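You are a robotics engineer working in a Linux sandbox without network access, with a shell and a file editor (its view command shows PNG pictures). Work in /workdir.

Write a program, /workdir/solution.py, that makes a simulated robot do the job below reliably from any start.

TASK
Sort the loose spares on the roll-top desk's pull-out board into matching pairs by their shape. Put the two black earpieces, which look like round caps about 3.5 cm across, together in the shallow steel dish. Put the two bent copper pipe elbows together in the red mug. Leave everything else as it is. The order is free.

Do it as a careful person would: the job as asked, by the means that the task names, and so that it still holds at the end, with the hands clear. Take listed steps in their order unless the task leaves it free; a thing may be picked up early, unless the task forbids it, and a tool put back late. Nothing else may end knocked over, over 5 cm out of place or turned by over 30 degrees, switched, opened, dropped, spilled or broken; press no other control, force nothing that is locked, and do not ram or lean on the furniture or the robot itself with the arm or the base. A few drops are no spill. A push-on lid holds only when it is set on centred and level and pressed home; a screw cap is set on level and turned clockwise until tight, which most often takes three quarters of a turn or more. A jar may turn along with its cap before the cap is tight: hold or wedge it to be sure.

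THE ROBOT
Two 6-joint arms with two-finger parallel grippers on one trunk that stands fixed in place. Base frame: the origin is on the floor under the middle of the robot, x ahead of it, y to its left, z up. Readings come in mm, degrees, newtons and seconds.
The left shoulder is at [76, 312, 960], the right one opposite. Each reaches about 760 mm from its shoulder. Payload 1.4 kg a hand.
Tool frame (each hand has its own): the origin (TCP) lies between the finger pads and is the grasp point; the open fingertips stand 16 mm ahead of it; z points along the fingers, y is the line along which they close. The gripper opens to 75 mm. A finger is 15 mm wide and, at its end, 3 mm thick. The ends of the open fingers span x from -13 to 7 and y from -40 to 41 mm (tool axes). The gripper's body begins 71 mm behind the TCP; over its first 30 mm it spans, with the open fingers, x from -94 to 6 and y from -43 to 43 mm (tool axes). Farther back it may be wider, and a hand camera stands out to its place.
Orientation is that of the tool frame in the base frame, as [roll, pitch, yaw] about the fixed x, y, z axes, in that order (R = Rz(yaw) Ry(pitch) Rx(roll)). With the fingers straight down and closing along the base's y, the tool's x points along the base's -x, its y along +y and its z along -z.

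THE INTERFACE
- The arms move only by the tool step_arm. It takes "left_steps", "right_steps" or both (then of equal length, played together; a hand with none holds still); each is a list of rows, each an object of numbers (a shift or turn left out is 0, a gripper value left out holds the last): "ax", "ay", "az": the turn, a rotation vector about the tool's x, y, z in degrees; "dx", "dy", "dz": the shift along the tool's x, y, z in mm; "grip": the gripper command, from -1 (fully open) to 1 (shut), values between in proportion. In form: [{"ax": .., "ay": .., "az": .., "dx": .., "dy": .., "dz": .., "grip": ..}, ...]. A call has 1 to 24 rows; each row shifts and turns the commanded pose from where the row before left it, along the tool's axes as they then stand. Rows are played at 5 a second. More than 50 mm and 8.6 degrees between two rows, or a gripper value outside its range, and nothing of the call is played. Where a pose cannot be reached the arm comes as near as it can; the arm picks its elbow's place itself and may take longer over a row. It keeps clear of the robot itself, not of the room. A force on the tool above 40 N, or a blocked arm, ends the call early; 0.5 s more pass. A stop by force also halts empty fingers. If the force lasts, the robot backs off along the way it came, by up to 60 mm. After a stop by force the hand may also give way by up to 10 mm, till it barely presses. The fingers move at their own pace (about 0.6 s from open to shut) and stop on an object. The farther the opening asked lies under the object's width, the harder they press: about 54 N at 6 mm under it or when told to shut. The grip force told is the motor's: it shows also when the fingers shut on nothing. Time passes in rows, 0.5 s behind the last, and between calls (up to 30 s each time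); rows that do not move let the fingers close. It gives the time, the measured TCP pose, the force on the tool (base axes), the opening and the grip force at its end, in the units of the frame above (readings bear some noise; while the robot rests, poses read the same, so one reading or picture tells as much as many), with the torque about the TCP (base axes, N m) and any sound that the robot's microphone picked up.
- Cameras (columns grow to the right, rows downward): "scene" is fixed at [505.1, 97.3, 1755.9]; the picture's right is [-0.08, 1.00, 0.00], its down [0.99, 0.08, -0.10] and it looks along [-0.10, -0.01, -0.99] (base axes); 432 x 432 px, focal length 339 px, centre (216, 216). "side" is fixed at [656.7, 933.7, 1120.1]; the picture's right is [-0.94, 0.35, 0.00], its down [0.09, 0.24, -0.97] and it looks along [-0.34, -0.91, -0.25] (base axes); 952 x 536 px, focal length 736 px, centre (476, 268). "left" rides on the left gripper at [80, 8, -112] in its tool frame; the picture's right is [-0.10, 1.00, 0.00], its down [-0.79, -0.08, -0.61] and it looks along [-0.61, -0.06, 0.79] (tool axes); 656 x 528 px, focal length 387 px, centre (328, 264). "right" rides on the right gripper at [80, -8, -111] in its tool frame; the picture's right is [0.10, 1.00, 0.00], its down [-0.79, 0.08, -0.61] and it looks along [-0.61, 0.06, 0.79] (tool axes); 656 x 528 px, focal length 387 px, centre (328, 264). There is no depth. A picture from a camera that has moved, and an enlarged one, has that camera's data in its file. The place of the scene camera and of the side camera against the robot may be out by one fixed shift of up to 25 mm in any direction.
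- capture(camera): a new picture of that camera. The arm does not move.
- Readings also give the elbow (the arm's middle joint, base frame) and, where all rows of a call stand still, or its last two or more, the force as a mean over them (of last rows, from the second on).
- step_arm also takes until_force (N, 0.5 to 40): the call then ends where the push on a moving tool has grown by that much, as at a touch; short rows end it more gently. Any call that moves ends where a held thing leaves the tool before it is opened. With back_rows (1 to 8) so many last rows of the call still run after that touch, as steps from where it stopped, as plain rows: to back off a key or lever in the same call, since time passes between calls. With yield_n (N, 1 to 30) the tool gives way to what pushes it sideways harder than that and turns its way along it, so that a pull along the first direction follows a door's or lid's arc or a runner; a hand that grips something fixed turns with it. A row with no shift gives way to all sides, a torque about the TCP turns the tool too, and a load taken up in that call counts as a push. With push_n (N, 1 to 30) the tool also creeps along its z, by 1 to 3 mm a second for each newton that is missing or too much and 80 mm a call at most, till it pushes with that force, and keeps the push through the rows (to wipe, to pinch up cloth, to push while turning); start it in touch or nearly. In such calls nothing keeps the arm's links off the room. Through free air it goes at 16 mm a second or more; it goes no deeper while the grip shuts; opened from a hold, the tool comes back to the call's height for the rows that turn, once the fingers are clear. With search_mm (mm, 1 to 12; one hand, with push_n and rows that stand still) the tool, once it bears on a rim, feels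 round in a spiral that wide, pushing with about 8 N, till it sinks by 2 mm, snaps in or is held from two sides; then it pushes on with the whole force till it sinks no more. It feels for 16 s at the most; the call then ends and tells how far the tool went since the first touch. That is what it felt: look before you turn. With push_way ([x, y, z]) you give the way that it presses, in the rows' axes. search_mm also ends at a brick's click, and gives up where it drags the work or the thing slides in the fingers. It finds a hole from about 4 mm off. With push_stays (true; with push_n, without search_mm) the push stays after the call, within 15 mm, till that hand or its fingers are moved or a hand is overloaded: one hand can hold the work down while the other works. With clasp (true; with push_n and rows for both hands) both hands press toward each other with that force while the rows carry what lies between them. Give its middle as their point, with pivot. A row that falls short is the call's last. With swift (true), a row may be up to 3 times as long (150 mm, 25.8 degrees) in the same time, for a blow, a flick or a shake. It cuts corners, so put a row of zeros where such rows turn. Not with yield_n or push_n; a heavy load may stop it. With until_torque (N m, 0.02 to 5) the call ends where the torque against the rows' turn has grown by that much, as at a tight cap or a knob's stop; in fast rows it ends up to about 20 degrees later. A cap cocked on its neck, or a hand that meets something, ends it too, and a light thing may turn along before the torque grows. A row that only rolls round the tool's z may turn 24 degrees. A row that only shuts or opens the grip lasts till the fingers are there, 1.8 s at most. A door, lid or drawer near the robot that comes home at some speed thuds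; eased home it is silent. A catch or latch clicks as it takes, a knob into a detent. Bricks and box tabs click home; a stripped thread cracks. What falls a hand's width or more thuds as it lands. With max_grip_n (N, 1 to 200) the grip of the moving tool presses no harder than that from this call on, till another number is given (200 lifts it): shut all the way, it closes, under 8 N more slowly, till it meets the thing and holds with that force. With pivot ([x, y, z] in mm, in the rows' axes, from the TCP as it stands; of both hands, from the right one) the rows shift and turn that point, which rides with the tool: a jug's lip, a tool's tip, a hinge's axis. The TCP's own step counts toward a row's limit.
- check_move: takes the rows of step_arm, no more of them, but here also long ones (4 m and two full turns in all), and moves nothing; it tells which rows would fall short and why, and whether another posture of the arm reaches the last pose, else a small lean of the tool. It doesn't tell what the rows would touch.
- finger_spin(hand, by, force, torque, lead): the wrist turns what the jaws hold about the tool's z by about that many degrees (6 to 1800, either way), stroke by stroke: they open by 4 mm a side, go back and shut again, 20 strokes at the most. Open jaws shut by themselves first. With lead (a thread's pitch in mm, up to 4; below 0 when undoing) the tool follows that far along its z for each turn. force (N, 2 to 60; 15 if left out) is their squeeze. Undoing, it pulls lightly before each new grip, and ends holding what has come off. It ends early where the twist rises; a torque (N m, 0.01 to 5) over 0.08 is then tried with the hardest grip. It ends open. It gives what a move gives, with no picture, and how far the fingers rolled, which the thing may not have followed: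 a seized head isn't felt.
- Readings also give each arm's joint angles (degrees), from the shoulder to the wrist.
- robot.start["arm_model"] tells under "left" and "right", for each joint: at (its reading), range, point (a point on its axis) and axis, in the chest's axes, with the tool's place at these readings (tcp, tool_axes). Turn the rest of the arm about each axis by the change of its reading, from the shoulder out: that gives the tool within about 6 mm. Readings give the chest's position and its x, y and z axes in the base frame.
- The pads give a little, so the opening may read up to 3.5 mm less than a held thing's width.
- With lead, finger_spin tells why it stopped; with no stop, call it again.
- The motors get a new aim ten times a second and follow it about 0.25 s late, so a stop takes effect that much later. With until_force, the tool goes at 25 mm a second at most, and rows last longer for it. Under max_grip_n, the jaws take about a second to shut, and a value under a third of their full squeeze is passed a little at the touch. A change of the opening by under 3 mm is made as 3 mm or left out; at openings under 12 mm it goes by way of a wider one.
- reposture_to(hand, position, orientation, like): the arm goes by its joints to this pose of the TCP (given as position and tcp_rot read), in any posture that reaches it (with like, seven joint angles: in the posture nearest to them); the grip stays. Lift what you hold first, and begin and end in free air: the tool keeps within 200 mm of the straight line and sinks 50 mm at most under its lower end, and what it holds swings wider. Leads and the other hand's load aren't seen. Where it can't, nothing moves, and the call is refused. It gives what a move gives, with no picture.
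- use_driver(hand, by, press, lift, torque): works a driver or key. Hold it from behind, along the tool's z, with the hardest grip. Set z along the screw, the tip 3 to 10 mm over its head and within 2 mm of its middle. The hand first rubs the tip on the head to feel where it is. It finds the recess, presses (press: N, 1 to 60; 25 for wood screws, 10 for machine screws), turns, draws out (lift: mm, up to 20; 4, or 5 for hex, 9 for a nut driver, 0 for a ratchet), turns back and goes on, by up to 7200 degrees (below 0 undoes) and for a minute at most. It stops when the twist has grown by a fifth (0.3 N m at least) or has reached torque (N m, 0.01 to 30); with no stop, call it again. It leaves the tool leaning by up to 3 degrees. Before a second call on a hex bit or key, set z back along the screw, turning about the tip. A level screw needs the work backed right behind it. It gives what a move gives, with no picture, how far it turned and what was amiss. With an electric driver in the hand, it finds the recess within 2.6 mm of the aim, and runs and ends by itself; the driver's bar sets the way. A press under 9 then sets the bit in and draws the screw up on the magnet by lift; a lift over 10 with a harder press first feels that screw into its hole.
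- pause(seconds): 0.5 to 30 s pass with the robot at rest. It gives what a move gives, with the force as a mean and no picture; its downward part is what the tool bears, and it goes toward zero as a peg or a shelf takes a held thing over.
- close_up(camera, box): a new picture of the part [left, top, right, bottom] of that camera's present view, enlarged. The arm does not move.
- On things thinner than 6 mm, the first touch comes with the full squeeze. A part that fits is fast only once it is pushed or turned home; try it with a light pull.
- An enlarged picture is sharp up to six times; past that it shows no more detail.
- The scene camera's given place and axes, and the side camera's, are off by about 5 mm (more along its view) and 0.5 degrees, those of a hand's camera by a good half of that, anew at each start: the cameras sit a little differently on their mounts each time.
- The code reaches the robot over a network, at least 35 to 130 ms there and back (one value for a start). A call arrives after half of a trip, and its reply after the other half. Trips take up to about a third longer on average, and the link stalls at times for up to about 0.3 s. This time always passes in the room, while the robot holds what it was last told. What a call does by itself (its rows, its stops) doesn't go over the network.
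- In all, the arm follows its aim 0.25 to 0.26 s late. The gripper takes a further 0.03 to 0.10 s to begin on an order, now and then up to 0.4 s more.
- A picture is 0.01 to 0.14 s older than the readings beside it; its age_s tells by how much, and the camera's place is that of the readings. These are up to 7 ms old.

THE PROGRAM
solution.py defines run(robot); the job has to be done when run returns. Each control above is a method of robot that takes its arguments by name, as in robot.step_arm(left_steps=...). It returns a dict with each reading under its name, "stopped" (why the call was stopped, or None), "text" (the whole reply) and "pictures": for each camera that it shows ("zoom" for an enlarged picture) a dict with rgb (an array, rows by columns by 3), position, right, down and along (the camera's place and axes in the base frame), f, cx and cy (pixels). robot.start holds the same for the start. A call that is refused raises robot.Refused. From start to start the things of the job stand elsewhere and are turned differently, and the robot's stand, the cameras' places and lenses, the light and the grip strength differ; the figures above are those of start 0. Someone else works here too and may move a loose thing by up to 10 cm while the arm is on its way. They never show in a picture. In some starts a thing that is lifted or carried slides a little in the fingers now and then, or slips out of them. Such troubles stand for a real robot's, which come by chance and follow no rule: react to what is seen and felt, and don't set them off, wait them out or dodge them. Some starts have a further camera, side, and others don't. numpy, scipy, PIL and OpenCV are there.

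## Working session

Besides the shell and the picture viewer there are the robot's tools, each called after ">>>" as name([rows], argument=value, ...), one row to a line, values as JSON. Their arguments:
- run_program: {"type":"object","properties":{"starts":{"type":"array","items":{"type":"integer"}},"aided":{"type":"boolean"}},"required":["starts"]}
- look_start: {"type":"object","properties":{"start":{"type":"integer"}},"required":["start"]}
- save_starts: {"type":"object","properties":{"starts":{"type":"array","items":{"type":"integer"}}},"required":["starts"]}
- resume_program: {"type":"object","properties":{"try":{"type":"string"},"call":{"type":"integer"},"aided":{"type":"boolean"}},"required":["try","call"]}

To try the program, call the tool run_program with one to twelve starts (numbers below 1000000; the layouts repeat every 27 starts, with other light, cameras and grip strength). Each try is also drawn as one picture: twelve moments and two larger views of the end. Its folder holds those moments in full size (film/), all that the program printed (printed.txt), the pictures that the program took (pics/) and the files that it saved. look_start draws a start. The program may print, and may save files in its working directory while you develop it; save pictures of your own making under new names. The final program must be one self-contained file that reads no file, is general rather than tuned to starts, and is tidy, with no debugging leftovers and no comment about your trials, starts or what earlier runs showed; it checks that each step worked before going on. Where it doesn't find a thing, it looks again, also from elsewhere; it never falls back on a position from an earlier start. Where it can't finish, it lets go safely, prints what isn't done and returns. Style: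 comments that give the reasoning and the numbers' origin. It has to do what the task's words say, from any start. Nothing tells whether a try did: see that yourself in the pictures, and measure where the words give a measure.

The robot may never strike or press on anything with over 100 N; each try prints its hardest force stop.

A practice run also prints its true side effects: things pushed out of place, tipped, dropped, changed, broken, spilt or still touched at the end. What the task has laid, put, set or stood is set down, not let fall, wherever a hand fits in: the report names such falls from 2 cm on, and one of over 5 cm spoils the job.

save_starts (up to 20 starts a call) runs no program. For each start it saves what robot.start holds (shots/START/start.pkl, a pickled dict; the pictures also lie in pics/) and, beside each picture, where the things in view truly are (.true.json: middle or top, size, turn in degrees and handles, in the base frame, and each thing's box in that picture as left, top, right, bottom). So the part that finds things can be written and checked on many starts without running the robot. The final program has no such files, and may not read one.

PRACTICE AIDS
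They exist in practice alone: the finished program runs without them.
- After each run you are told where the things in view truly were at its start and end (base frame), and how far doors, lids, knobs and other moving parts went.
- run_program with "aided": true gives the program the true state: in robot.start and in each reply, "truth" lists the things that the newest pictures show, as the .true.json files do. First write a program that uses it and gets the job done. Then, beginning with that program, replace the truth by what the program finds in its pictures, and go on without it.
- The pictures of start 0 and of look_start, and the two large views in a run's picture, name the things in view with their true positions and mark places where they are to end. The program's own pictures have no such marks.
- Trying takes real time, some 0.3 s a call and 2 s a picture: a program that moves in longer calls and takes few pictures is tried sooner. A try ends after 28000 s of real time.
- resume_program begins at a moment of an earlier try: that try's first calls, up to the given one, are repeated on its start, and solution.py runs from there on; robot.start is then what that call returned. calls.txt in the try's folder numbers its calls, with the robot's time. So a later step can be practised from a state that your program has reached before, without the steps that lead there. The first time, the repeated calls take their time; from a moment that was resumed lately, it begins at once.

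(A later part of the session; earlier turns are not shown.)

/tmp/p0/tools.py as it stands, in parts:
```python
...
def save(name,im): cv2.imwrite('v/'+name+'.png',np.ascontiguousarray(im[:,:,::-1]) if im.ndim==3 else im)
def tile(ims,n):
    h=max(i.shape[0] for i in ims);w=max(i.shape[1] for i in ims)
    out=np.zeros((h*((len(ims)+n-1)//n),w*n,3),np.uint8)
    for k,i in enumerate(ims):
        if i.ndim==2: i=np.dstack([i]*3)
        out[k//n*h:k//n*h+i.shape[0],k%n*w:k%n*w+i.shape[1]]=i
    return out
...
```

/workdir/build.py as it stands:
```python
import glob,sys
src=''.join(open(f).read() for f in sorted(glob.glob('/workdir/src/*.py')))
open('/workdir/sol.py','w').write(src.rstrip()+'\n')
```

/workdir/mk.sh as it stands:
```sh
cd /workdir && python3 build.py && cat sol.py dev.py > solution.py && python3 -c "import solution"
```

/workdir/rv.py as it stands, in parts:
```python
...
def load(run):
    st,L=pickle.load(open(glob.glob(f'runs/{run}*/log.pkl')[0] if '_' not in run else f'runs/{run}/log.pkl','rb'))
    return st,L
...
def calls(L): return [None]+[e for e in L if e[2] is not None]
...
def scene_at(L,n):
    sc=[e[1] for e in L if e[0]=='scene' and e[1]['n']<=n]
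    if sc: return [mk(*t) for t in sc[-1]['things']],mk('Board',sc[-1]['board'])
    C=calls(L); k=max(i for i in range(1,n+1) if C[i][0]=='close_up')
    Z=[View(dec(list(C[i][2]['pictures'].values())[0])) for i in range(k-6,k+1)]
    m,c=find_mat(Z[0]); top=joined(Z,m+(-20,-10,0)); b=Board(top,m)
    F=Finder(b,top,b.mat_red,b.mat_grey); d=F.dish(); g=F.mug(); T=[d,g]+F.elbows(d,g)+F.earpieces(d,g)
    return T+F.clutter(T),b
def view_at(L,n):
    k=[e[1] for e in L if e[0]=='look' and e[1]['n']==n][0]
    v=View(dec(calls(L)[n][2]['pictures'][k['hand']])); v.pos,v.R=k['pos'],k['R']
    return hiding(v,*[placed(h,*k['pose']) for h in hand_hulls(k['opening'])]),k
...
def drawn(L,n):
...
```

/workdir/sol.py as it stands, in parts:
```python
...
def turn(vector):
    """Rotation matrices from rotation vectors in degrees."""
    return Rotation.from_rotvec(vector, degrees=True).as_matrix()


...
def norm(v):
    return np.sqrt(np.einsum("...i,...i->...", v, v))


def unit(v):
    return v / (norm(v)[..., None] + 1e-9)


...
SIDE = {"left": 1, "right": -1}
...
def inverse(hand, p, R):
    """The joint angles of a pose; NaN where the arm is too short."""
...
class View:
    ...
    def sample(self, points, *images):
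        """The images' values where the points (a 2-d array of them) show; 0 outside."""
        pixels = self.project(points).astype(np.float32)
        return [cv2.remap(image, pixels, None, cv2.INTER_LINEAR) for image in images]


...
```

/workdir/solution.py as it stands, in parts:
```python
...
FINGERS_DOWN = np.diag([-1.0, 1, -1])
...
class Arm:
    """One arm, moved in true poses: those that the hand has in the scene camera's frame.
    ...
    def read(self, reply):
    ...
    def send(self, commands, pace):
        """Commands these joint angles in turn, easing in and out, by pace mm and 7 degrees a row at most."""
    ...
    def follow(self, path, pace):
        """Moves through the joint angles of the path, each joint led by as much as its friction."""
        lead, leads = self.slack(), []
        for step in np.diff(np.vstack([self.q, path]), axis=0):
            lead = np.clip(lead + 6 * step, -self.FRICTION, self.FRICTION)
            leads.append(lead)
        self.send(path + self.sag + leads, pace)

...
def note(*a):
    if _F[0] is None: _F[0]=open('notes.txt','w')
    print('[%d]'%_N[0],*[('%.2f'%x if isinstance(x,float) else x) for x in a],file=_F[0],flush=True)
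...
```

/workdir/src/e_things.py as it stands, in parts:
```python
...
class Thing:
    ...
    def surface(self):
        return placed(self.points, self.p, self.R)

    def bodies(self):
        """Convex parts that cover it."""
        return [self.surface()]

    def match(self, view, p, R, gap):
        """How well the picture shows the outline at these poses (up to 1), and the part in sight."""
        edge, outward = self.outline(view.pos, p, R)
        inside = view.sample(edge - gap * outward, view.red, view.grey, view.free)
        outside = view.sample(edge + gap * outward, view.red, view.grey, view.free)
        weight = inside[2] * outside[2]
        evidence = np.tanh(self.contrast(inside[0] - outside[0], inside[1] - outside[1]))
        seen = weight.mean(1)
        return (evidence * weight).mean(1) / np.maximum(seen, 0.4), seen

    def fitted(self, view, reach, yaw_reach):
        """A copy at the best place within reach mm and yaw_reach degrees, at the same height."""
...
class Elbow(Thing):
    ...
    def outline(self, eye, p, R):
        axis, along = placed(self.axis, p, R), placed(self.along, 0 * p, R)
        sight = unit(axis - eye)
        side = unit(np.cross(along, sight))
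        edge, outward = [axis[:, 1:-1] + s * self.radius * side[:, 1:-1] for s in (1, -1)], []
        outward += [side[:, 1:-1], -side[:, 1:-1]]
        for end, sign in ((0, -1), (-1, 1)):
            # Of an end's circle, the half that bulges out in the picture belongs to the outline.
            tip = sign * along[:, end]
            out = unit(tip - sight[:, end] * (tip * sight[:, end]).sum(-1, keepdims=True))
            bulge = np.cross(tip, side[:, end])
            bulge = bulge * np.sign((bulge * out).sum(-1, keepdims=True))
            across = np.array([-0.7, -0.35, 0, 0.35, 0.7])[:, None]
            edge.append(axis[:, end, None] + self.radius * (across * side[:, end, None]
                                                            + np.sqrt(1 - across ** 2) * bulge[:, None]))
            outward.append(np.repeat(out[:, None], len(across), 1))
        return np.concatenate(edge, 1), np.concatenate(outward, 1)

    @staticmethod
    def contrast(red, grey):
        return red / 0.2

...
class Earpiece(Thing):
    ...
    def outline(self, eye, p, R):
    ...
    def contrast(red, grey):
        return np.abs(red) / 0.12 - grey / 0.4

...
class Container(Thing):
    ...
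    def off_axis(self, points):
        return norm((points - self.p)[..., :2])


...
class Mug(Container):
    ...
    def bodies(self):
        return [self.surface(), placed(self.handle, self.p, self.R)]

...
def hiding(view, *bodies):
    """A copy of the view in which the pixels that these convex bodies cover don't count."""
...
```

View /workdir/v/a.png

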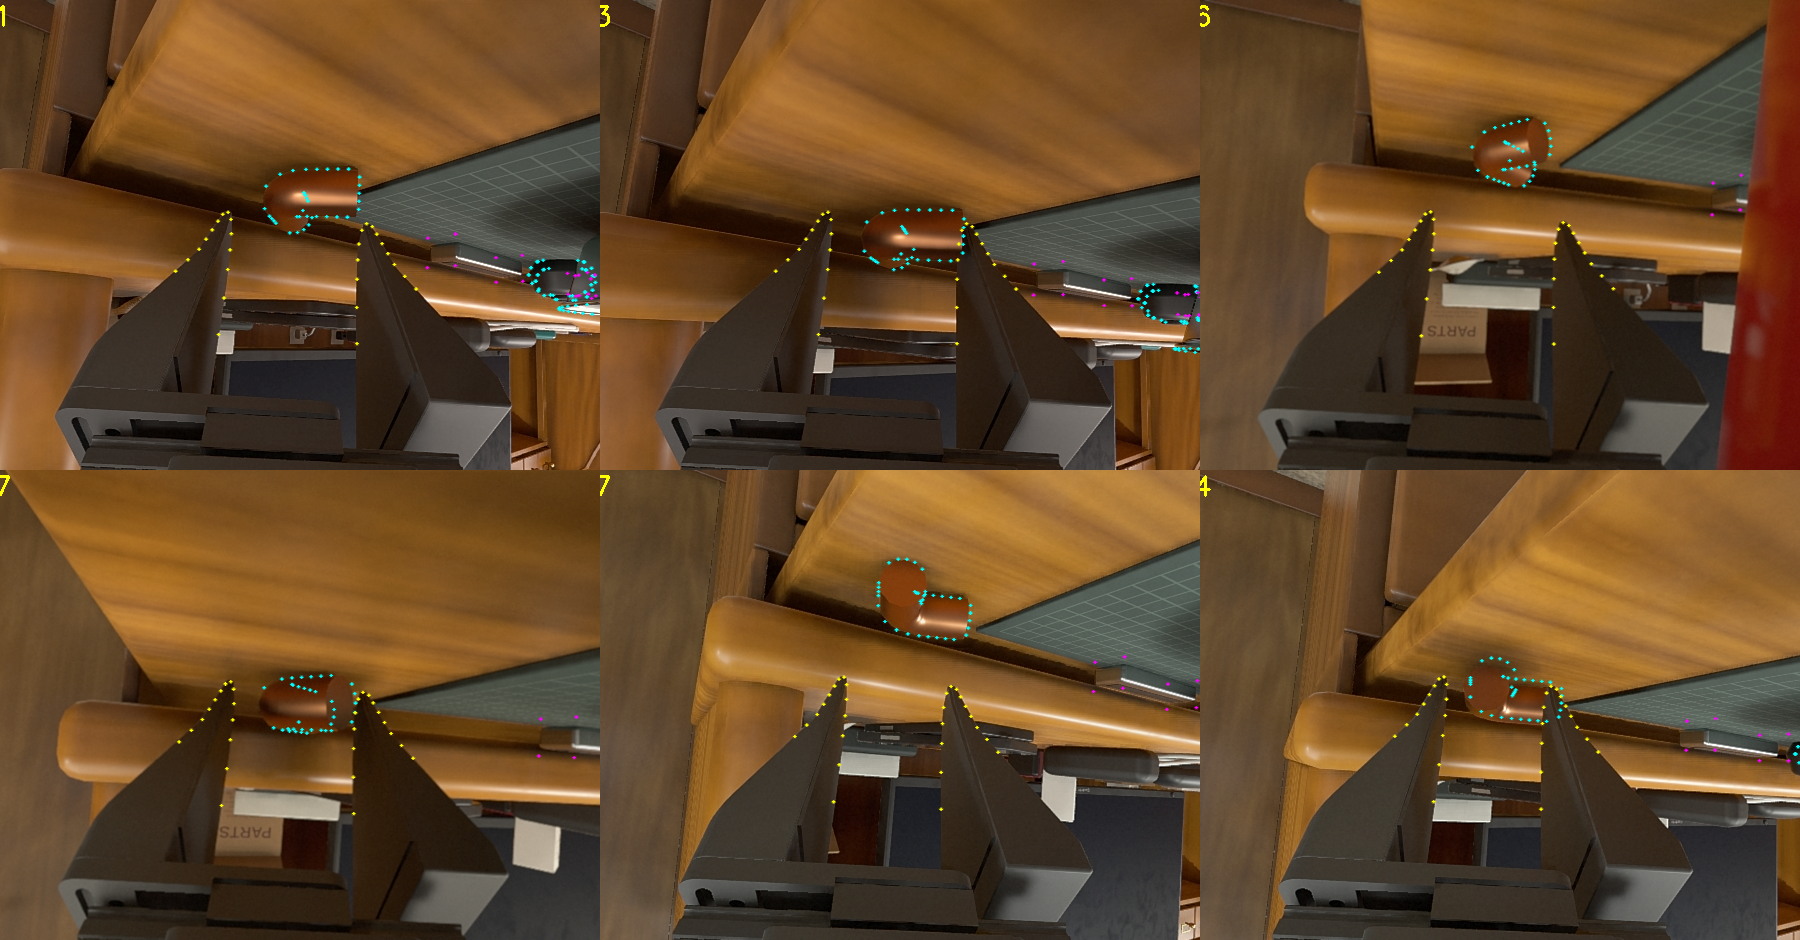

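```bash
cd /workdir && cat > nl.py <<'E'
from rv import *
np.set_printoptions(precision=1,suppress=True,linewidth=200)
for run in sys.argv[1:]:
    st,L=load(run);print(run)
    for k,e,r in L:
        if k=='nudge': print(' n',e['n'],e['before'],'->',e['after'],'dc',np.round(e['dc'],1),'dq',np.round(e['dq'],1),'sl',e['slack'])
        if k=='follow': print(' F',e['n'],e['err'],'q',e['q'].round(),'g-q',e['goal']-e['q'])
E
python3 nl.py 009_start26 009_start20 | cut -c1-210
```

```text
009_start26
 F 1 [-1.   1.5  2.2] q [ -8. -12. 105.  86.  90.  -8.] g-q [ 0.2  0.2  0.4 -0.4 -0.3  0.4]
 F 2 [-2.9  0.5  0.5] q [ -8. -12. 106.  86.  90.  -8.] g-q [-0.2  0.2 -0.1 -0.5 -0.2  0.1]
 F 11 [ 2.   0.9 -1.8] q [  32.   62.   36.   68.  110. -107.] g-q [ 0.1 -0.1 -0.3  0.9  0.3 -0. ]
 F 13 [-1.6  0.5  1.5] q [  40.   64.   37.   53.  114. -107.] g-q [-0.1  0.8 -1.3  0.5  0.1  0.1]
 F 16 [ 2.9 -1.3  3.8] q [10. 76. 35. 17. 80. -9.] g-q [ 0.1 -0.2  0.9 -0.2 -0.3 -0.1]
 F 18 [-2.1 -2.  -2.7] q [10. 82. 29. 19. 79. -9.] g-q [ 0.2  1.3 -3.2  1.7  0.2  0. ]
 n 19 [ 2.1  2.   2.7 -0.1 -0.1  0. ] -> [-3.5 -0.5  1.9 -0.5  0.8 -0.2] dc [ 0.   0.   0.  -3.1 -0.7  0. ] dq [-0.   0.7 -0.5 -1.9 -0.6  0.1] sl [ 0.   1.2 -3.   0.8 -0.2  0.2]
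 n 20 [-3.5 -0.5  1.9 -0.5  0.8 -0.2] -> [ 4.1  0.9 13.2 -0.3 -0.6 -0.2] dc [0.  0.  0.9 2.4 0.  0. ] dq [ 0.1  1.1 -1.1  2.5 -0.1  0.1] sl [-0.1  0.2 -1.1  0.8 -0.1  0.2]
 n 21 [ 4.1  0.9 13.2 -0.3 -0.6 -0.2] -> [ 0.4  0.8 -3.7 -0.4 -0.1 -0.1] dc [ 0.   0.  -2.3  1.4  0.   0. ] dq [ 0.1 -1.2 -0.8  1.1  0.   0. ] sl [-0.2  1.4 -2.5  1.1 -0.1  0.1]
 n 22 [ 0.4  0.8 -3.7 -0.4 -0.1 -0.1] -> [ 5.   3.8 10.1  0.3 -0.8  0.1] dc [ 0.7  0.1  0.   0.   1.5 -0.8] dq [ 0.2  0.8  0.7  0.1  1.  -0.4] sl [ 0.3  0.7 -3.1  1.   0.4 -0.3]
 n 23 [ 5.   3.8 10.1  0.3 -0.8  0.1] -> [ 6.2  1.2 11.7  0.4 -0.8 -0.1] dc [0.2 0.  0.7 0.  0.  0. ] dq [ 0.3 -0.1  0.5 -0.3  0.  -0.2] sl [ 0.3  0.9 -2.9  1.3  0.4 -0.1]
 F 26 [ -6.3  -2.6 -13.4] q [10. 80. 31. 21. 79. -8.] g-q [ 0.2 -0.5 -1.  -0.3  0.1 -0.1]
 n 27 [ 7.3 -2.  13.4  0.1 -1.1 -0.1] -> [ -8.2  -2.  -24.   -0.5   1.4   0. ] dc [-0.4  0.  -1.9  0.   0.   0. ] dq [-0.3 -1.3 -3.4  0.4 -0.2  0.2] sl [-0.1  0.1  0.9 -0.4  0.   0. ]
 n 28 [ -8.2  -2.  -24.   -0.5   1.4   0. ] -> [ 5.9  1.4 13.7  0.  -0.9  0. ] dc [ 0.   0.   3.7 -1.   0.  -0.8] dq [-0.   0.9  4.5 -1.5  0.1 -0.2] sl [-0.1 -0.8  0.1  0.1 -0.1 -0.6]
 n 29 [ 5.9  1.4 13.7  0.  -0.9  0. ] -> [ 3.1  1.4  7.   0.1 -0.2 -0.1] dc [ 0.  -1.   0.  -1.2  0.   0. ] dq [ 0.  -0.9  0.9 -1.   0.  -0.4] sl [-0.2 -0.8 -0.9 -0.1 -0.1 -0.1]
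 F 30 [-1.4  0.  -0.4] q [ -8. -12. 106.  86.  90.  -8.] g-q [ 0.1  0.2 -0.3 -0.   0.1  0. ]
 F 39 [0.1 0.2 2.1] q [ 10.  76.  38.  13.  77. -10.] g-q [-0.1  0.6 -0.8  0.5 -0.3  0.2]
 F 41 [-0.5 -0.  -2.8] q [ 10.  79.  36.  12.  77. -10.] g-q [-0.  -0.  -0.6  0.6 -0.1 -0.1]
 n 42 [ 0.5  0.   2.8 -0.  -0.   0.1] -> [-2.7 -1.  -1.4 -0.1  0.4  0. ] dc [ 0.   0.  -0.3  0.   0.   0. ] dq [ 0.   0.5 -1.6  0.5 -0.  -0. ] sl [ 0.1  0.1  0.3 -0.2 -0.4  0.2]
 n 43 [-2.7 -1.  -1.4 -0.1  0.4  0. ] -> [ 0.5 -1.7  1.1 -0.1 -0.2 -0.2] dc [ 0.   0.   0.   1.1  0.  -0.7] dq [ 0.   0.   0.   0.9 -0.4 -0.1] sl [ 0.1  0.1  0.3  0.1 -0.  -0.4]
 F 45 [1.7 0.4 1.1] q [ 10.  84.  30.  12.  77. -10.] g-q [ 0.  -0.1  0.3  0.4  0.1  0.1]
 F 48 [ -4.8  -0.9 -12.9] q [ 10.  78.  36.  14.  77. -10.] g-q [ 0.  -0.8 -0.6  0.   0.1 -0.1]
 n 49 [ 5.5 -2.3 12.9  0.  -0.8 -0.2] -> [ 4.5 -0.1  7.1  0.6 -0.7 -0. ] dc [ 0.  -1.   0.   0.   1.  -0.4] dq [-0.1 -0.4 -0.6  1.1  0.7 -0.5] sl [-0.1 -2.   0.4 -0.8  0.7 -0.2]
 F 51 [-1.8 -0.1 -6.7] q [ 24.  63.  30.  78.  87. -84.] g-q [-0.  -0.1 -1.3  0.7  0.1  0. ]
009_start20
 F 1 [1.1 0.4 1.7] q [ -8. -11. 105.  86.  90.  -8.] g-q [-0.1 -0.4  0.7 -0.4 -0.1  0.1]
 F 2 [-1.6 -1.7  2.6] q [ -8. -12. 106.  86.  90.  -8.] g-q [ 0.3  0.9  0.  -0.1 -0.3  0.5]
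 F 11 [-1.6  0.6 -4.6] q [ 31.  55.  49.  72. 114. -92.] g-q [-0.1 -0.  -0.9  0.6  0.3 -0.3]
 F 13 [ 0.7  2.4 -3.2] q [  39.   64.   37.   66.  115. -108.] g-q [-0.1 -1.1  1.5 -0.5  0.1 -0.1]
 F 16 [3.1 2.1 8.5] q [  3.  74.  35.  42.  48. -67.] g-q [-0.3  0.4  1.  -0.5 -0.4 -0.3]
 F 18 [ 0.3 -3.  -1. ] q [  3.  81.  29.  43.  48. -67.] g-q [ 0.3 -0.9  1.8 -1.2  0.1  0.2]
 n 19 [-0.8  5.3  1.   0.  -0.2  0.2] -> [ 2.8 -0.7  4.9 -0.1 -0.2 -0.4] dc [ 0.4  0.   0.   0.  -1.1 -1.1] dq [ 0.5 -0.4  1.7 -0.8 -0.5 -0.6] sl [ 0.4  0.1 -0.3 -0.4 -0.3 -0. ]
 n 20 [ 2.8 -0.7  4.9 -0.1 -0.2 -0.4] -> [ 2.4 -1.6  8.5 -0.1 -0.4 -0.1] dc [ 0.   0.  -0.9  0.   0.9  1.1] dq [ 0.1  0.1  0.6 -1.1  0.3  0.9] sl [ 0.2  0.  -1.7  0.7  0.2  0.2]
 n 21 [ 2.4 -1.6  8.5 -0.1 -0.4 -0.1] -> [ 4.8 -0.6  9.2  0.  -0.8  0.1] dc [ 0.   0.  -1.2  1.7  0.6  0. ] dq [-0.  -0.2  0.3  0.6  0.3  0.2] sl [ 0.3  0.2 -3.2  1.9  0.5 -0. ]
 n 22 [ 4.8 -0.6  9.2  0.  -0.8  0.1] -> [ 3.1 -0.3  6.1  0.2 -0.6  0.1] dc [ 0.   0.   0.4 -0.1  0.3 -0.4] dq [ 0.   0.2 -1.2  0.7  0.2 -0.2] sl [ 0.2 -0.  -1.6  1.   0.6 -0.3]
 n 23 [ 3.1 -0.3  6.1  0.2 -0.6  0.1] -> [ 2.3 -0.3 -0.1  0.4 -0.1 -0.2] dc [ 0.  -1.1  0.   0.   0.  -0.9] dq [ 0.  -1.   0.8 -0.   0.1 -0.8] sl [ 0.2 -0.1 -2.4  1.   0.4 -0.3]
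 F 25 [ 0.3 -1.9  2.5] q [  5.  88.  18.  45.  49. -66.] g-q [ 0.2 -1.   2.8 -2.1 -0.   0.3]
 n 26 [-0.3  1.9 -2.5  0.1 -0.  -0. ] -> [-0.3  1.7 -2.4  0.1 -0.2  0.3] dc [0.5 0.  0.  0.  1.5 0.5] dq [ 0.1 -0.9  1.8 -1.1  0.2  0.6] sl [ 0.8  0.5  0.7 -0.6  1.5  0.4]
 n 27 [-0.3  1.7 -2.4  0.1 -0.2  0.3] -> [-1.9 -0.1 -2.3  0.5 -0.1  0.6] dc [0.5 0.  0.  0.  0.8 0.3] dq [ 0.4 -0.1  0.1 -0.6  1.1  0.7] sl [ 0.9  0.6  0.6 -0.   1.2  0.1]
 n 28 [-1.9 -0.1 -2.3  0.5 -0.1  0.6] -> [-2.5 -0.2 -3.1  0.5  0.3  0.6] dc [0.  0.  0.4 0.  0.  0. ] dq [-0.  -2.   4.1 -2.7 -0.  -0. ] sl [ 0.9  2.5 -3.1  2.6  1.2  0.1]
 n 29 [-2.5 -0.2 -3.1  0.5  0.3  0.6] -> [-3.1 -1.5 -2.7  1.2  0.3  0.7] dc [ 0.1  0.   0.  -0.8  0.5 -0.8] dq [ 0.5  1.  -2.4  1.5  1.3 -0.2] sl [ 0.6  1.5 -0.7  0.3  0.4 -0.5]
 n 30 [-3.1 -1.5 -2.7  1.2  0.3  0.7] -> [-3.  -1.5 -2.7  1.2  0.4  0.6] dc [ 0.   0.   0.   1.1  0.4 -0.3] dq [ 0.  -0.4  0.8 -0.5 -0.  -0. ] sl [ 0.6  1.9 -1.5  1.8  0.8 -0.8]
 F 33 [ -7.   -1.8 -12.1] q [  3.  75.  37.  42.  48. -68.] g-q [ 0.1  0.3 -2.7  0.8 -0.3  0.1]
 n 34 [ 7.5 -0.8 12.1  0.2 -0.9 -0.1] -> [ 2.8  0.5 -0.6 -0.3 -0.5 -0.1] dc [-0.3  0.  -0.5  0.  -0.9  0.8] dq [-0.4  0.4 -3.2  2.1 -0.9 -0. ] sl [-0.1 -0.8  0.4 -1.  -0.6  0.6]
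 F 36 [-4.4  0.1 -6.7] q [  1.  44.  80.  25.  33. -39.] g-q [-0.1  0.1 -1.3  0.4 -0.5 -0.2]
```

```bash
cd /workdir && cat > fitE.py <<'E'
from rv import *
from scipy.optimize import least_squares
np.set_printoptions(precision=2,suppress=True,linewidth=200)
def seq(run,hand):
    st,L=load(run)
    def pose(r): return np.array(r[hand+'_position']),Rotation.from_euler('xyz',r[hand+'_tcp_rot'],degrees=True).as_matrix()
    p,R=pose(st);q=inverse(hand,p,R);out=[]
    for n,kw,r in L:
        if n=='reposture_to' and kw['hand']==hand:
            p,R=np.array(kw['position']),Rotation.from_euler('xyz',kw['orientation'],degrees=True).as_matrix();q=inverse(hand,*pose(r))
        if n=='step_arm' and hand+'_steps' in kw:
            if r['stopped']: break
            rows=kw[hand+'_steps']
            if 'dx' not in rows[0]: continue
            path=[]
            for w in rows:
                p=p+R@[w['dx'],w['dy'],w['dz']];R=R@turn([w['ax'],w['ay'],w['az']]);path.append((p,R))
            out.append((path,inverse(hand,*pose(r)),len(rows)))
    return q if not out else inverse(hand,*pose(st)),out
FR=np.array([0.2,0.65,0.35,0.3,0.3,0.3])
def resid(x,hand,q0,out):
    c=np.array([250,0,1020.]);Re=turn(x[3:6]);res=[];q=q0
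    for path,qm,n in out:
        P=np.array([a for a,b in path]);Rs=np.array([b for a,b in path])
        C=inverse(hand,(P-c)@Re.T+c+x[:3],Re@Rs)
        for cc in C:
            if np.isfinite(cc).all(): q=np.clip(q,cc-FR,cc+FR)
        res.append(qm-q);q=qm
    return np.nan_to_num(np.array(res))
if __name__=='__main__':
  for run in sys.argv[1:]:
    for hand in SIDE:
        q0,out=seq(run,hand)
        if len(out)<8: continue
        r0=resid(np.zeros(6),hand,q0,out)
        f=least_squares(lambda x:np.r_[resid(x,hand,q0,out).ravel(),x*[.02,.02,.02,.2,.2,.2]],np.zeros(6),loss='soft_l1',f_scale=0.5)
        r=resid(f.x,hand,q0,out)
        print(run,hand,len(out),'rms0',np.sqrt((r0**2).mean(0)),'E',f.x,'rms',np.sqrt((r**2).mean(0)))
E
ls runs | tail -15 | tr '\n' ' '; python3 fitE.py 007_start0 009_start{1,2,3,4,5,6,7,9,20,26}
```

```text
005_start7 006_start1 007_start0 008_start0 008_start1 009_start1 009_start2 009_start20 009_start26 009_start3 009_start4 009_start5 009_start6 009_start7 009_start9 007_start0 left 91 rms0 [0.17 0.79 1.29 0.84 0.25 0.17] E [ 0.64 -0.12  0.63 -0.04 -0.1   0.02] rms [0.16 0.68 0.94 0.74 0.25 0.18]
007_start0 right 26 rms0 [0.12 0.8  0.83 0.72 0.54 0.14] E [-0.05 -0.31  0.33 -0.09  0.19  0.01] rms [0.12 0.66 0.84 0.63 0.56 0.14]
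009_start1 right 20 rms0 [0.18 0.63 1.3  0.82 0.24 0.23] E [-0.77  0.16  1.29  0.18  0.01  0.11] rms [0.12 0.59 1.26 0.83 0.23 0.18]
009_start2 left 11 rms0 [0.07 0.31 0.6  0.54 0.16 0.18] E [-0.47  0.21  1.03 -0.03  0.12  0.02] rms [0.07 0.32 0.59 0.52 0.15 0.17]
009_start3 right 14 rms0 [0.11 0.37 0.46 0.29 0.21 0.19] E [ 0.46 -0.56 -0.52 -0.12  0.08 -0.03] rms [0.07 0.34 0.4  0.31 0.19 0.15]
009_start4 right 16 rms0 [0.15 0.44 0.79 0.61 0.14 0.12] E [ 0.16 -0.26 -0.31 -0.03  0.05  0.04] rms [0.15 0.45 0.77 0.6  0.13 0.1 ]
009_start5 left 13 rms0 [0.08 0.67 1.32 0.78 0.16 0.12] E [ 0.03  0.07  1.07 -0.15 -0.23 -0.01] rms [0.05 0.68 1.15 0.73 0.13 0.12]
009_start6 left 13 rms0 [0.14 0.29 0.34 0.33 0.13 0.2 ] E [-0.78 -0.34  0.73  0.08  0.15  0.01] rms [0.12 0.25 0.29 0.25 0.11 0.19]
009_start7 left 13 rms0 [0.09 0.26 0.43 0.42 0.13 0.22] E [ 0.13 -0.12 -1.21  0.05  0.1   0.08] rms [0.09 0.22 0.45 0.36 0.12 0.23]
009_start7 right 12 rms0 [0.08 0.5  0.6  0.4  0.1  0.16] E [-0.3   0.27 -0.13 -0.02 -0.   -0.1 ] rms [0.06 0.44 0.35 0.42 0.12 0.14]
009_start9 left 12 rms0 [0.19 0.68 1.14 0.65 0.25 0.24] E [-0.88 -0.48  0.7  -0.06  0.4  -0.02] rms [0.17 0.54 0.97 0.55 0.25 0.21]
009_start9 right 20 rms0 [0.13 0.9  1.43 1.04 0.17 0.18] E [-1.45  0.13  0.71 -0.11  0.01 -0.06] rms [0.11 0.56 1.04 0.65 0.2  0.16]
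009_start20 right 19 rms0 [0.27 0.78 1.55 1.09 0.43 0.24] E [ 0.87 -0.14  0.65  0.05 -0.33 -0.22] rms [0.23 0.76 1.53 1.1  0.45 0.23]
009_start26 right 23 rms0 [0.08 0.69 1.66 0.84 0.15 0.12] E [-0.95 -0.43 -1.35 -0.1   0.28  0.07] rms [0.08 0.57 0.89 0.45 0.14 0.11]
```

```bash
cd /workdir && python3 - <<'E'
from fitE import *
for run,hand,a,b in (('009_start26','right',15,30),('009_start20','right',15,34)):
    st,L=load(run);C=calls(L)
    def pose(r): return np.array(r[hand+'_position']),Rotation.from_euler('xyz',r[hand+'_tcp_rot'],degrees=True).as_matrix()
    p,R=pose(st)
    for i,(n,kw,r) in enumerate(C[1:],1):
        if n=='step_arm' and hand+'_steps' in kw and 'dx' in kw[hand+'_steps'][0]:
            for w in kw[hand+'_steps']:
                p=p+R@[w['dx'],w['dy'],w['dz']];R=R@turn([w['ax'],w['ay'],w['az']])
        if a<=i<=b and n!='close_up':
            pm,Rm=pose(r)
            print(i,n[:4],'t %.1f'%r['t'],'cmd',inverse(hand,p,R)[1:4],'inv',inverse(hand,pm,Rm)[1:4],'rep',np.array(r[hand+'_joint angles'])[[1,3,4]],'dp',(pm-p).round(1),'F',r[hand+'_force'], r['text'][:0])
print(C[25][2]['text'][:600])
E
```

```text
15 step t 24.5 cmd [65.73 35.26 53.21] inv [64.37 36.76 52.72] rep [64.5 36.4 52.9] dp [-1.8 -0.   5.2] F [-5.8, -6.3, -1.2] 
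16 step t 30.1 cmd [77.36 34.4  17.29] inv [76.5  34.53 17.42] rep [76.5 34.4 17.4] dp [1.3 1.  8.7] F [1.5, 0.4, 1.9] Traceback (most recent call last):
  File "<stdin>", line 11, in <module>
  File "<stdin>", line 4, in pose
KeyError: 'right_position'
```

```bash
cd /workdir && cat > cm.py <<'E'
from fitE import *
def show(run,hand,a,b):
    st,L=load(run);C=calls(L)
    def pose(r): return np.array(r[hand+'_position']),Rotation.from_euler('xyz',r[hand+'_tcp_rot'],degrees=True).as_matrix()
    p,R=pose(st)
    for i,(n,kw,r) in enumerate(C[1:],1):
        if n=='step_arm' and hand+'_steps' in kw and 'dx' in kw[hand+'_steps'][0]:
            for w in kw[hand+'_steps']:
                p=p+R@[w['dx'],w['dy'],w['dz']];R=R@turn([w['ax'],w['ay'],w['az']])
        if a<=i<=b and n=='step_arm' and hand+'_steps' in kw:
            pm,Rm=pose(r)
            print(i,len(kw[hand+'_steps']),'t %.1f'%r['t'],'cmd',inverse(hand,p,R)[1:4].round(1),'inv',inverse(hand,pm,Rm)[1:4].round(1),'rep',np.array(r[hand+'_joint angles'])[[1,3,4]],'dp',(pm-p).round(1),'F',r[hand+'_force'])
if __name__=='__main__': show(sys.argv[1],sys.argv[2],int(sys.argv[3]),int(sys.argv[4]))
E
python3 cm.py 009_start26 right 15 30; python3 cm.py 009_start20 right 15 34
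```

```text
15 1 t 24.5 cmd [65.7 35.3 53.2] inv [64.4 36.8 52.7] rep [64.5 36.4 52.9] dp [-1.8 -0.   5.2] F [-5.8, -6.3, -1.2]
16 22 t 30.1 cmd [77.4 34.4 17.3] inv [76.5 34.5 17.4] rep [76.5 34.4 17.4] dp [1.3 1.  8.7] F [1.5, 0.4, 1.9]
18 5 t 32.0 cmd [84.4 24.8 20.9] inv [82.1 28.7 18.6] rep [82.2 28.5 18.8] dp [0.2 0.3 5.2] F [-9.2, -1.9, 1.1]
19 2 t 33.0 cmd [84.4 24.8 17.8] inv [82.9 28.2 16.7] rep [82.9 28.1 16.7] dp [-3.5 -0.9 -2.4] F [-10.8, -1.6, 1.4]
20 2 t 34.0 cmd [84.4 25.7 20.3] inv [83.9 27.1 19.2] rep [83.8 27.4 19. ] dp [-0.2  0.8 -1.3] F [10.5, 2.5, -1.5]
21 2 t 35.0 cmd [84.4 23.4 21.7] inv [82.7 26.2 20.3] rep [82.8 26.  20.4] dp [-0.9  2.1  3.5] F [-13.2, -2.2, 2.3]
22 1 t 35.8 cmd [84.6 23.4 21.7] inv [83.5 26.9 20.4] rep [83.6 26.8 20.5] dp [-4.9 -2.5 -8.6] F [13.0, 1.5, -2.9]
23 1 t 36.6 cmd [84.6 24.2 21.7] inv [83.4 27.4 20.1] rep [83.2 27.8 19.8] dp [-2.8 -2.1 -5. ] F [-3.9, -1.9, 0.5]
25 1 t 37.9 cmd [84.6 24.2 21.7] inv [83.  28.  19.9] rep [83.  28.  19.8] dp [-3.1 -2.1 -4.3] F [-4.7, -1.9, -0.4]
26 6 t 39.7 cmd [78.8 29.8 21. ] inv [79.6 30.8 20.7] rep [79.6 30.8 20.6] dp [ -5.1  -0.5 -16. ] F [1.0, 0.4, -1.8]
27 2 t 40.8 cmd [78.8 27.9 21. ] inv [78.4 27.3 21.1] rep [78.2 27.7 20.9] dp [2.  2.8 8.8] F [-13.6, -2.2, 1.9]
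28 3 t 42.0 cmd [78.8 31.6 20. ] inv [79.2 31.9 19.6] rep [79.2 31.9 19.6] dp [-1.6  1.7 -6.2] F [9.7, 1.3, 0.0]
29 2 t 43.0 cmd [77.8 31.6 18.7] inv [78.3 32.8 18.6] rep [78.5 32.5 18.8] dp [ -5.7   1.2 -14. ] F [12.8, 3.0, -3.0]
30 23 t 48.6 cmd [-11.8 105.8  86.3] inv [-11.7 106.1  85.8] rep [-11.7 106.   85.8] dp [ 1.7  0.9 -1.7] F [2.3, -0.3, 2.3]
15 1 t 24.6 cmd [63.7 38.2 65. ] inv [63.9 37.1 65.4] rep [64.  36.9 65.6] dp [1.6 0.3 2.9] F [-3.4, -3.1, 0.0]
16 21 t 29.9 cmd [75.  36.3 41.4] inv [74.  35.3 42.2] rep [74.  35.4 42.2] dp [ 3.7  0.7 13.9] F [2.2, -0.1, 1.9]
18 5 t 31.9 cmd [80.4 30.7 41.6] inv [80.6 28.7 42.9] rep [80.4 29.  42.7] dp [ 3.9 -3.5  8.5] F [-7.9, 0.0, 1.4]
19 1 t 32.6 cmd [80.4 30.7 41.6] inv [80.2 30.3 42.2] rep [80.3 30.  42.4] dp [ 1.3 -4.3  3. ] F [6.2, -0.2, -0.1]
20 1 t 33.4 cmd [80.4 29.9 41.6] inv [80.3 30.9 41.1] rep [80.3 30.9 41.1] dp [-1.9 -1.5 -4.5] F [5.2, -0.2, -0.5]
21 1 t 34.2 cmd [80.4 28.7 43.3] inv [80.1 31.2 41.6] rep [80.2 31.  41.8] dp [-3.4 -1.  -8.8] F [-2.9, -0.3, -1.3]
22 1 t 35.0 cmd [80.4 29.1 43.2] inv [80.3 30.  42.4] rep [80.1 30.4 42.1] dp [-0.8 -0.4 -3. ] F [10.1, -0.1, -2.1]
23 2 t 35.9 cmd [79.3 29.1 43.2] inv [79.3 30.8 42.4] rep [79.3 30.8 42.3] dp [-4.2 -0.5 -8.4] F [4.1, 0.3, -2.0]
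25 10 t 39.0 cmd [87.2 21.6 43.2] inv [87.5 18.5 45.2] rep [87.3 19.  44.9] dp [ 4.9 -2.3 12.5] F [-3.8, 0.2, 2.7]
26 1 t 39.7 cmd [87.2 21.6 43.2] inv [86.7 20.3 44.1] rep [87.3 19.  44.8] dp [ 5.1 -4.  14.2] F [-2.6, -1.6, 2.6]
27 1 t 40.5 cmd [87.2 21.6 43.2] inv [86.6 20.4 43.5] rep [86.4 20.8 43.2] dp [ 7.4 -5.2 15.1] F [-5.0, -2.6, 4.6]
28 1 t 41.3 cmd [87.2 22.1 43.2] inv [84.6 24.5 40.8] rep [84.3 25.2 40.4] dp [ 9.7 -5.2 18.2] F [6.9, -1.8, 1.4]
29 1 t 42.1 cmd [87.2 22.1 42.4] inv [85.6 22.1 42.3] rep [86.1 21.1 42.9] dp [ 6.5 -3.6 17. ] F [-4.4, -2.5, 2.8]
30 1 t 42.8 cmd [87.2 22.1 43.5] inv [85.2 22.9 41.8] rep [85.5 22.4 42.1] dp [ 9.8 -2.2 19. ] F [-3.9, -1.9, 2.6]
32 2 t 45.0 cmd [87.2 22.1 43.5] inv [85.9 21.8 42.7] rep [85.9 21.8 42.8] dp [ 8.7 -0.6 17.1] F [0.8, -1.8, 3.8]
33 9 t 47.4 cmd [74.8 35.3 43. ] inv [75.1 36.9 42. ] rep [75.2 36.7 42.2] dp [ -4.6   0.3 -12.5] F [15.1, 0.5, -2.9]
34 1 t 48.2 cmd [74.8 34.8 43. ] inv [75.5 33.7 44.1] rep [75.5 33.7 44.1] dp [-1.2  0.3 -3.5] F [9.7, -0.5, -1.5]
```

```bash
cd /workdir && sh mk.sh && cat >> solution.py <<'E'

def _exp(robot):
    arm=Arm(robot,'left')
    def loop(tag):
        out=[]
        for d in (3,-6,3):
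            c=arm.command+np.array([d/2,d,d,d,d,d])
            arm.send(c,20); out.append(c-arm.q)
        note(tag,'lag',out[0].round(2).tolist(),out[1].round(2).tolist(),'centre',((out[0]+out[1])/2).round(2).tolist())
    loop('start')
    for k in range(2):
        P=[230,330,1020.] if k==0 else [260,350,1000.]
        r=robot.reposture_to(hand='left',position=P,orientation=[180,0,180],like=list(np.insert(inverse('left',np.array(P),FINGERS_DOWN),2,0)))
        note(r['text'][:700]); arm.read(r); arm.command=inverse('left',np.array(P),FINGERS_DOWN)
        loop('after')
    # a stop in free air
    r=robot.step_arm(left_steps=[dict(dz=8)]*6,until_force=0.5); note(r['text'][:500]); arm.read(r); arm.command=arm.q
    loop('stop')
    # stretched: does it creep or scatter with zero rows?
    q=np.array([-30,60,28,40,90,0.]); arm.follow(np.linspace(arm.q,q,10)[1:],25)
    for k in range(8):
        r=robot.step_arm(left_steps=[dict(dz=0)]*2) if k<4 else robot.step_arm(left_steps=[dict(az=1.0*(-1)**k)])
        note(r['left_position'],r['left_joint angles'])
_run=_exp
E
```

```text
(no output)
```

>>> run_program(starts=[0])

```text
start 0: the program ran to its end; ended at 32 s after 24 calls; force stops 0; side effects: none; picture: runs/010_start0/film.png
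truly, at the start (base frame, mm): earpiece middle [646.0, 170.0, 750.0], turned -150.0 degrees; steel parts dish middle [525.0, 33.0, 759.0], turned -180.0 degrees; earpiece middle [635.0, 127.0, 751.0], turned -150.0 degrees; copper elbow middle [520.0, 233.0, 744.0], turned -28.0 degrees; mug middle [441.0, -114.0, 783.0], turned -168.0 degrees; copper elbow middle [652.0, -160.0, 744.0], turned 179.0 degrees; black desk chair backrest middle [207.0, 655.0, 742.0], turned to -0.0 degrees (shut 0.0, open 18.0)
truly, at the end (base frame, mm): earpiece middle [646.0, 170.0, 750.0], turned -150.0 degrees; steel parts dish middle [525.0, 33.0, 759.0], turned -180.0 degrees; earpiece middle [635.0, 127.0, 751.0], turned -150.0 degrees; copper elbow middle [520.0, 233.0, 744.0], turned -28.0 degrees; mug middle [441.0, -114.0, 783.0], turned -168.0 degrees; copper elbow middle [652.0, -160.0, 744.0], turned 179.0 degrees; computer mouse middle [865.0, 538.0, 802.0], turned -170.0 degrees; charging puck middle [740.0, 400.0, 783.0], turned 180.0 degrees; earbud case middle [875.0, 700.0, 792.0], turned -55.0 degrees; roll-top desk pencil drawer middle [869.0, 570.0, 681.0], slid to 0.0 (shut 0.0, open 320.0); desk monitor middle [979.0, 365.0, 991.0], turned -90.0 degrees; wristwatch middle [638.0, 257.0, 741.0], turned -140.0 degrees
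truly, parts that move: black desk chair backrest turns from 0 (shut) to 18 (open) degrees: -0 at the start, -0 to -0 on the way, -0 at the end; roll-top desk pencil drawer slides from 0 (shut) to 320 (open) mm: 0 at the start, 0 to 0 on the way, 0 at the end
```

```bash
cd /workdir && cat runs/010_start0/notes.txt | cut -c1-260
```

```text
[3] start lag [0.35, 0.48, 0.14, 0.51, 0.44, 0.31] [0.06, -0.44, -0.55, -0.06, -0.26, 0.05] centre [0.2, 0.02, -0.2, 0.22, 0.09, 0.18]
[4] t: 5.6
left_position: [232.9, 329.8, 1019.7]
left_tcp_rot: [-179.8, 0.1, -180.0]
left_force: [2.5, 1.3, 2.7]
left_torque: [-0.09, -0.01, -0.1]
left_width: 74.9
left_finger_force: 0.1
left_joint angles: [-8.0, -10.9, 0.0, 105.4, 85.5, 89.8, -8.0]
left_elbow: [30.2, 296.3, 1219.1]
right_position: [255.2, -97.7, 1021.9]
right_tcp_rot: [179.9, 0.3, -179.9]
right_force: [0.8, 0.3, 0.5]
right_torque: [0.02, 0.0, -0.01]
right_width: 74.9
right_finger_force: 0.0
right_joint angles: [40.3, 9.5, 0.0, 84.7, 85.5, 90.1, 40.1]
right_elbow: [107.8, -259.0, 1219.9]
chest position: [-0.0, 0.1, 960.0]
chest axes: [[1.0, 0.0, 0.0], [0.0, 1.0, 0.0], [0.0, 0.0, 1.0]]
[7] after lag [0.27, 0.46, 0.03, 1.12, 0.38, 0.52] [-0.18, -0.57, -0.09, -0.23, -0.26, -0.02] centre [0.04, -0.05, -0.03, 0.45, 0.06, 0.25]
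[8] t: 10.6
left_position: [257.8, 348.8, 1000.2]
left_tcp_rot: [-179.8, 0.1, -180.0]
left_force: [-2.0, -1.1, -0.4]
left_torque: [-0.01, 0.04, 0.08]
left_width: 74.9
left_finger_force: 0.0
left_joint angles: [-11.5, -5.4, 0.0, 105.1, 80.2, 89.8, -11.5]
left_elbow: [55.1, 299.0, 1223.0]
right_position: [255.1, -97.7, 1021.9]
right_tcp_rot: [179.9, 0.3, -179.8]
right_force: [0.6, 0.5, -0.2]
right_torque: [0.0, 0.0, 0.0]
right_width: 74.9
right_finger_force: 0.0
right_joint angles: [40.3, 9.5, 0.0, 84.7, 85.5, 90.1, 40.1]
right_elbow: [107.8, -259.0, 1219.9]
chest position: [-0.0, 0.1, 960.0]
chest axes: [[1.0, 0.0, 0.0], [0.0, 1.0, 0.0], [0.0, 0.0, 1.0]]
[11] after lag [0.02, 0.62, 0.34, 0.26, 0.37, 0.24] [-0.45, -0.69, -0.42, -0.13, -0.63, -0.48] centre [-0.22, -0.04, -0.04, 0.06, -0.13, -0.12]
[12] STOPPED stopped in row 1 (left hand): the force on the tool changed by as much as was asked; the commanded pose now lies on the row's line, as far along as the tool got | t: 15.4
left_position: [259.5, 350.4, 1001.2]
left_tcp_rot: [-179.8, 0.4, 179.8]
left_force: [-1.9, 0.1, -1.0]
left_torque: [0.01, -0.05, 0.0]
left_width: 74.9
left_finger_force: 0.2
left_joint angles: [-11.8, -5.2, 0.0, 104.8, 80.1, 89.7, -12.0]
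left_elbow: [55.9, 299.0, 1222.9]
right_position: [25
[12] t: 15.4
left_position: [259.5, 350.4, 1001.2]
left_tcp_rot: [-179.8, 0.4, 179.8]
left_force: [-1.9, 0.1, -1.0]
left_torque: [0.01, -0.05, 0.0]
left_width: 74.9
left_finger_force: 0.2
left_joint angles: [-11.8, -5.2, 0.0, 104.8, 80.1, 89.7, -12.0]
left_elbow: [55.9, 299.0, 1222.9]
right_position: [255.1, -97.7, 1021.9]
right_tcp_rot: [179.9, 0.3, -179.8]
right_force: [-0.1, 0.0, -0.3]
right_torque: [0.02, -0.03, -0.02]
right_width: 74.9
right_finger_force: 0.0
right_joint angles: [40.3, 9.5, 0.0,
[15] stop lag [0.25, 0.3, 0.59, -0.22, 0.13, -0.03] [-0.64, -0.89, 0.3, -1.02, -0.86, -0.57] centre [-0.19, -0.3, 0.44, -0.62, -0.36, -0.3]
[17] [626.6, 627.1, 981.9] [-29.8, 59.5, 0.0, 28.5, 39.5, 90.7, 0.2]
[18] [626.5, 627.1, 981.8] [-29.8, 59.5, 0.0, 28.5, 39.5, 90.7, 0.2]
[19] [626.4, 627.3, 980.9] [-29.9, 59.4, 0.0, 28.7, 39.3, 90.7, 0.2]
[20] [626.2, 627.2, 979.9] [-29.8, 59.5, 0.0, 28.8, 39.4, 90.7, 0.2]
[21] [626.8, 628.9, 979.9] [-29.8, 60.9, 0.0, 26.1, 40.7, 91.0, -0.4]
[22] [627.4, 629.3, 972.8] [-29.9, 61.4, 0.0, 26.4, 40.3, 90.9, 0.1]
[23] [626.1, 629.1, 972.3] [-29.9, 61.4, 0.0, 26.2, 40.8, 90.8, -0.6]
[24] [626.3, 629.6, 972.8] [-30.0, 61.4, 0.0, 26.2, 40.7, 90.7, -0.1]
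[24] END wall 64 cpu 1
```

```bash
cd /workdir && python3 - <<'E'
s=open('src/e_things.py').read()
s=s.replace('''        edge, outward = self.outline(view.pos, p, R)
        inside = view.sample(edge - gap * outward, view.red, view.grey, view.free)
        outside = view.sample(edge + gap * outward, view.red, view.grey, view.free)
        weight = inside[2] * outside[2]
        evidence = np.tanh(self.contrast(inside[0] - outside[0], inside[1] - outside[1]))
        seen = weight.mean(1)
        return (evidence * weight).mean(1) / np.maximum(seen, 0.4), seen
''','''        edge, outward = self.outline(view.pos, p, R)
        inside = view.sample(edge - gap * outward, view.red, view.grey, view.free)
        outside = view.sample(edge + gap * outward, view.red, view.grey, view.free)
        counted = norm(outward) > 0
        weight = inside[2] * outside[2] * counted / counted.sum(-1, keepdims=True)
        evidence = np.tanh(self.contrast(inside[0] - outside[0], inside[1] - outside[1]))
        seen = weight.sum(1)
        return (evidence * weight).sum(1) / np.maximum(seen, 0.4), seen
''')
s=s.replace('''        return np.concatenate(edge, 1), np.concatenate(outward, 1)
''','''        edge, outward = np.concatenate(edge, 1), np.concatenate(outward, 1)
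        # In a low view one leg stands before the other; edges with pipe just outside them don't count.
        rays, inner = unit(edge + 2 * outward - eye), axis[:, 2:-2] - eye
        passing = (norm(inner)[:, None] ** 2 - (rays @ np.swapaxes(inner, 1, 2)) ** 2).min(-1)
        return edge, outward * (passing > self.radius ** 2)[..., None]
''')
open('src/e_things.py','w').write(s)
E
python3 build.py; cat > ev.py <<'E'
from rv import *
import time
np.set_printoptions(precision=2,suppress=True,linewidth=200)
def looks(runs):
    for run in runs:
        st,L=load(run)
        for e in L:
            if e[0]=='look':
                n=e[1]['n'];v,k=view_at(L,n);T,b=scene_at(L,n)
                if k['load']:
                    p,R=k['pose'];t=(Elbow if 'elbow' in k['load'][0] else Earpiece)(p+R@k['load'][1]);t.R=R@k['load'][2];v=hiding(v,t.surface())
                yield run,n,v,k,T
def occl(v,t,T): return hiding(v,*[b for o in T if isinstance(o,Container) and o is not t and norm(o.p-v.pos)<norm(t.p-v.pos) for b in o.bodies()])
if __name__=='__main__':
  ims=[]
  for run,n,v,k,T in looks(['009_start%d'%i for i in (1,2,3,4,5,6,7,9,20,26)]):
    mug=[t for t in T if isinstance(t,Mug)][0]
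    if k['load'] and mug.off_axis(k['pose'][0])<60:
        st,L=load(run);ims.append(drawn(L,n)[:400])
  save('a',tile(ims[:9],3))
E
python3 ev.py
```

```text
(no output)
```

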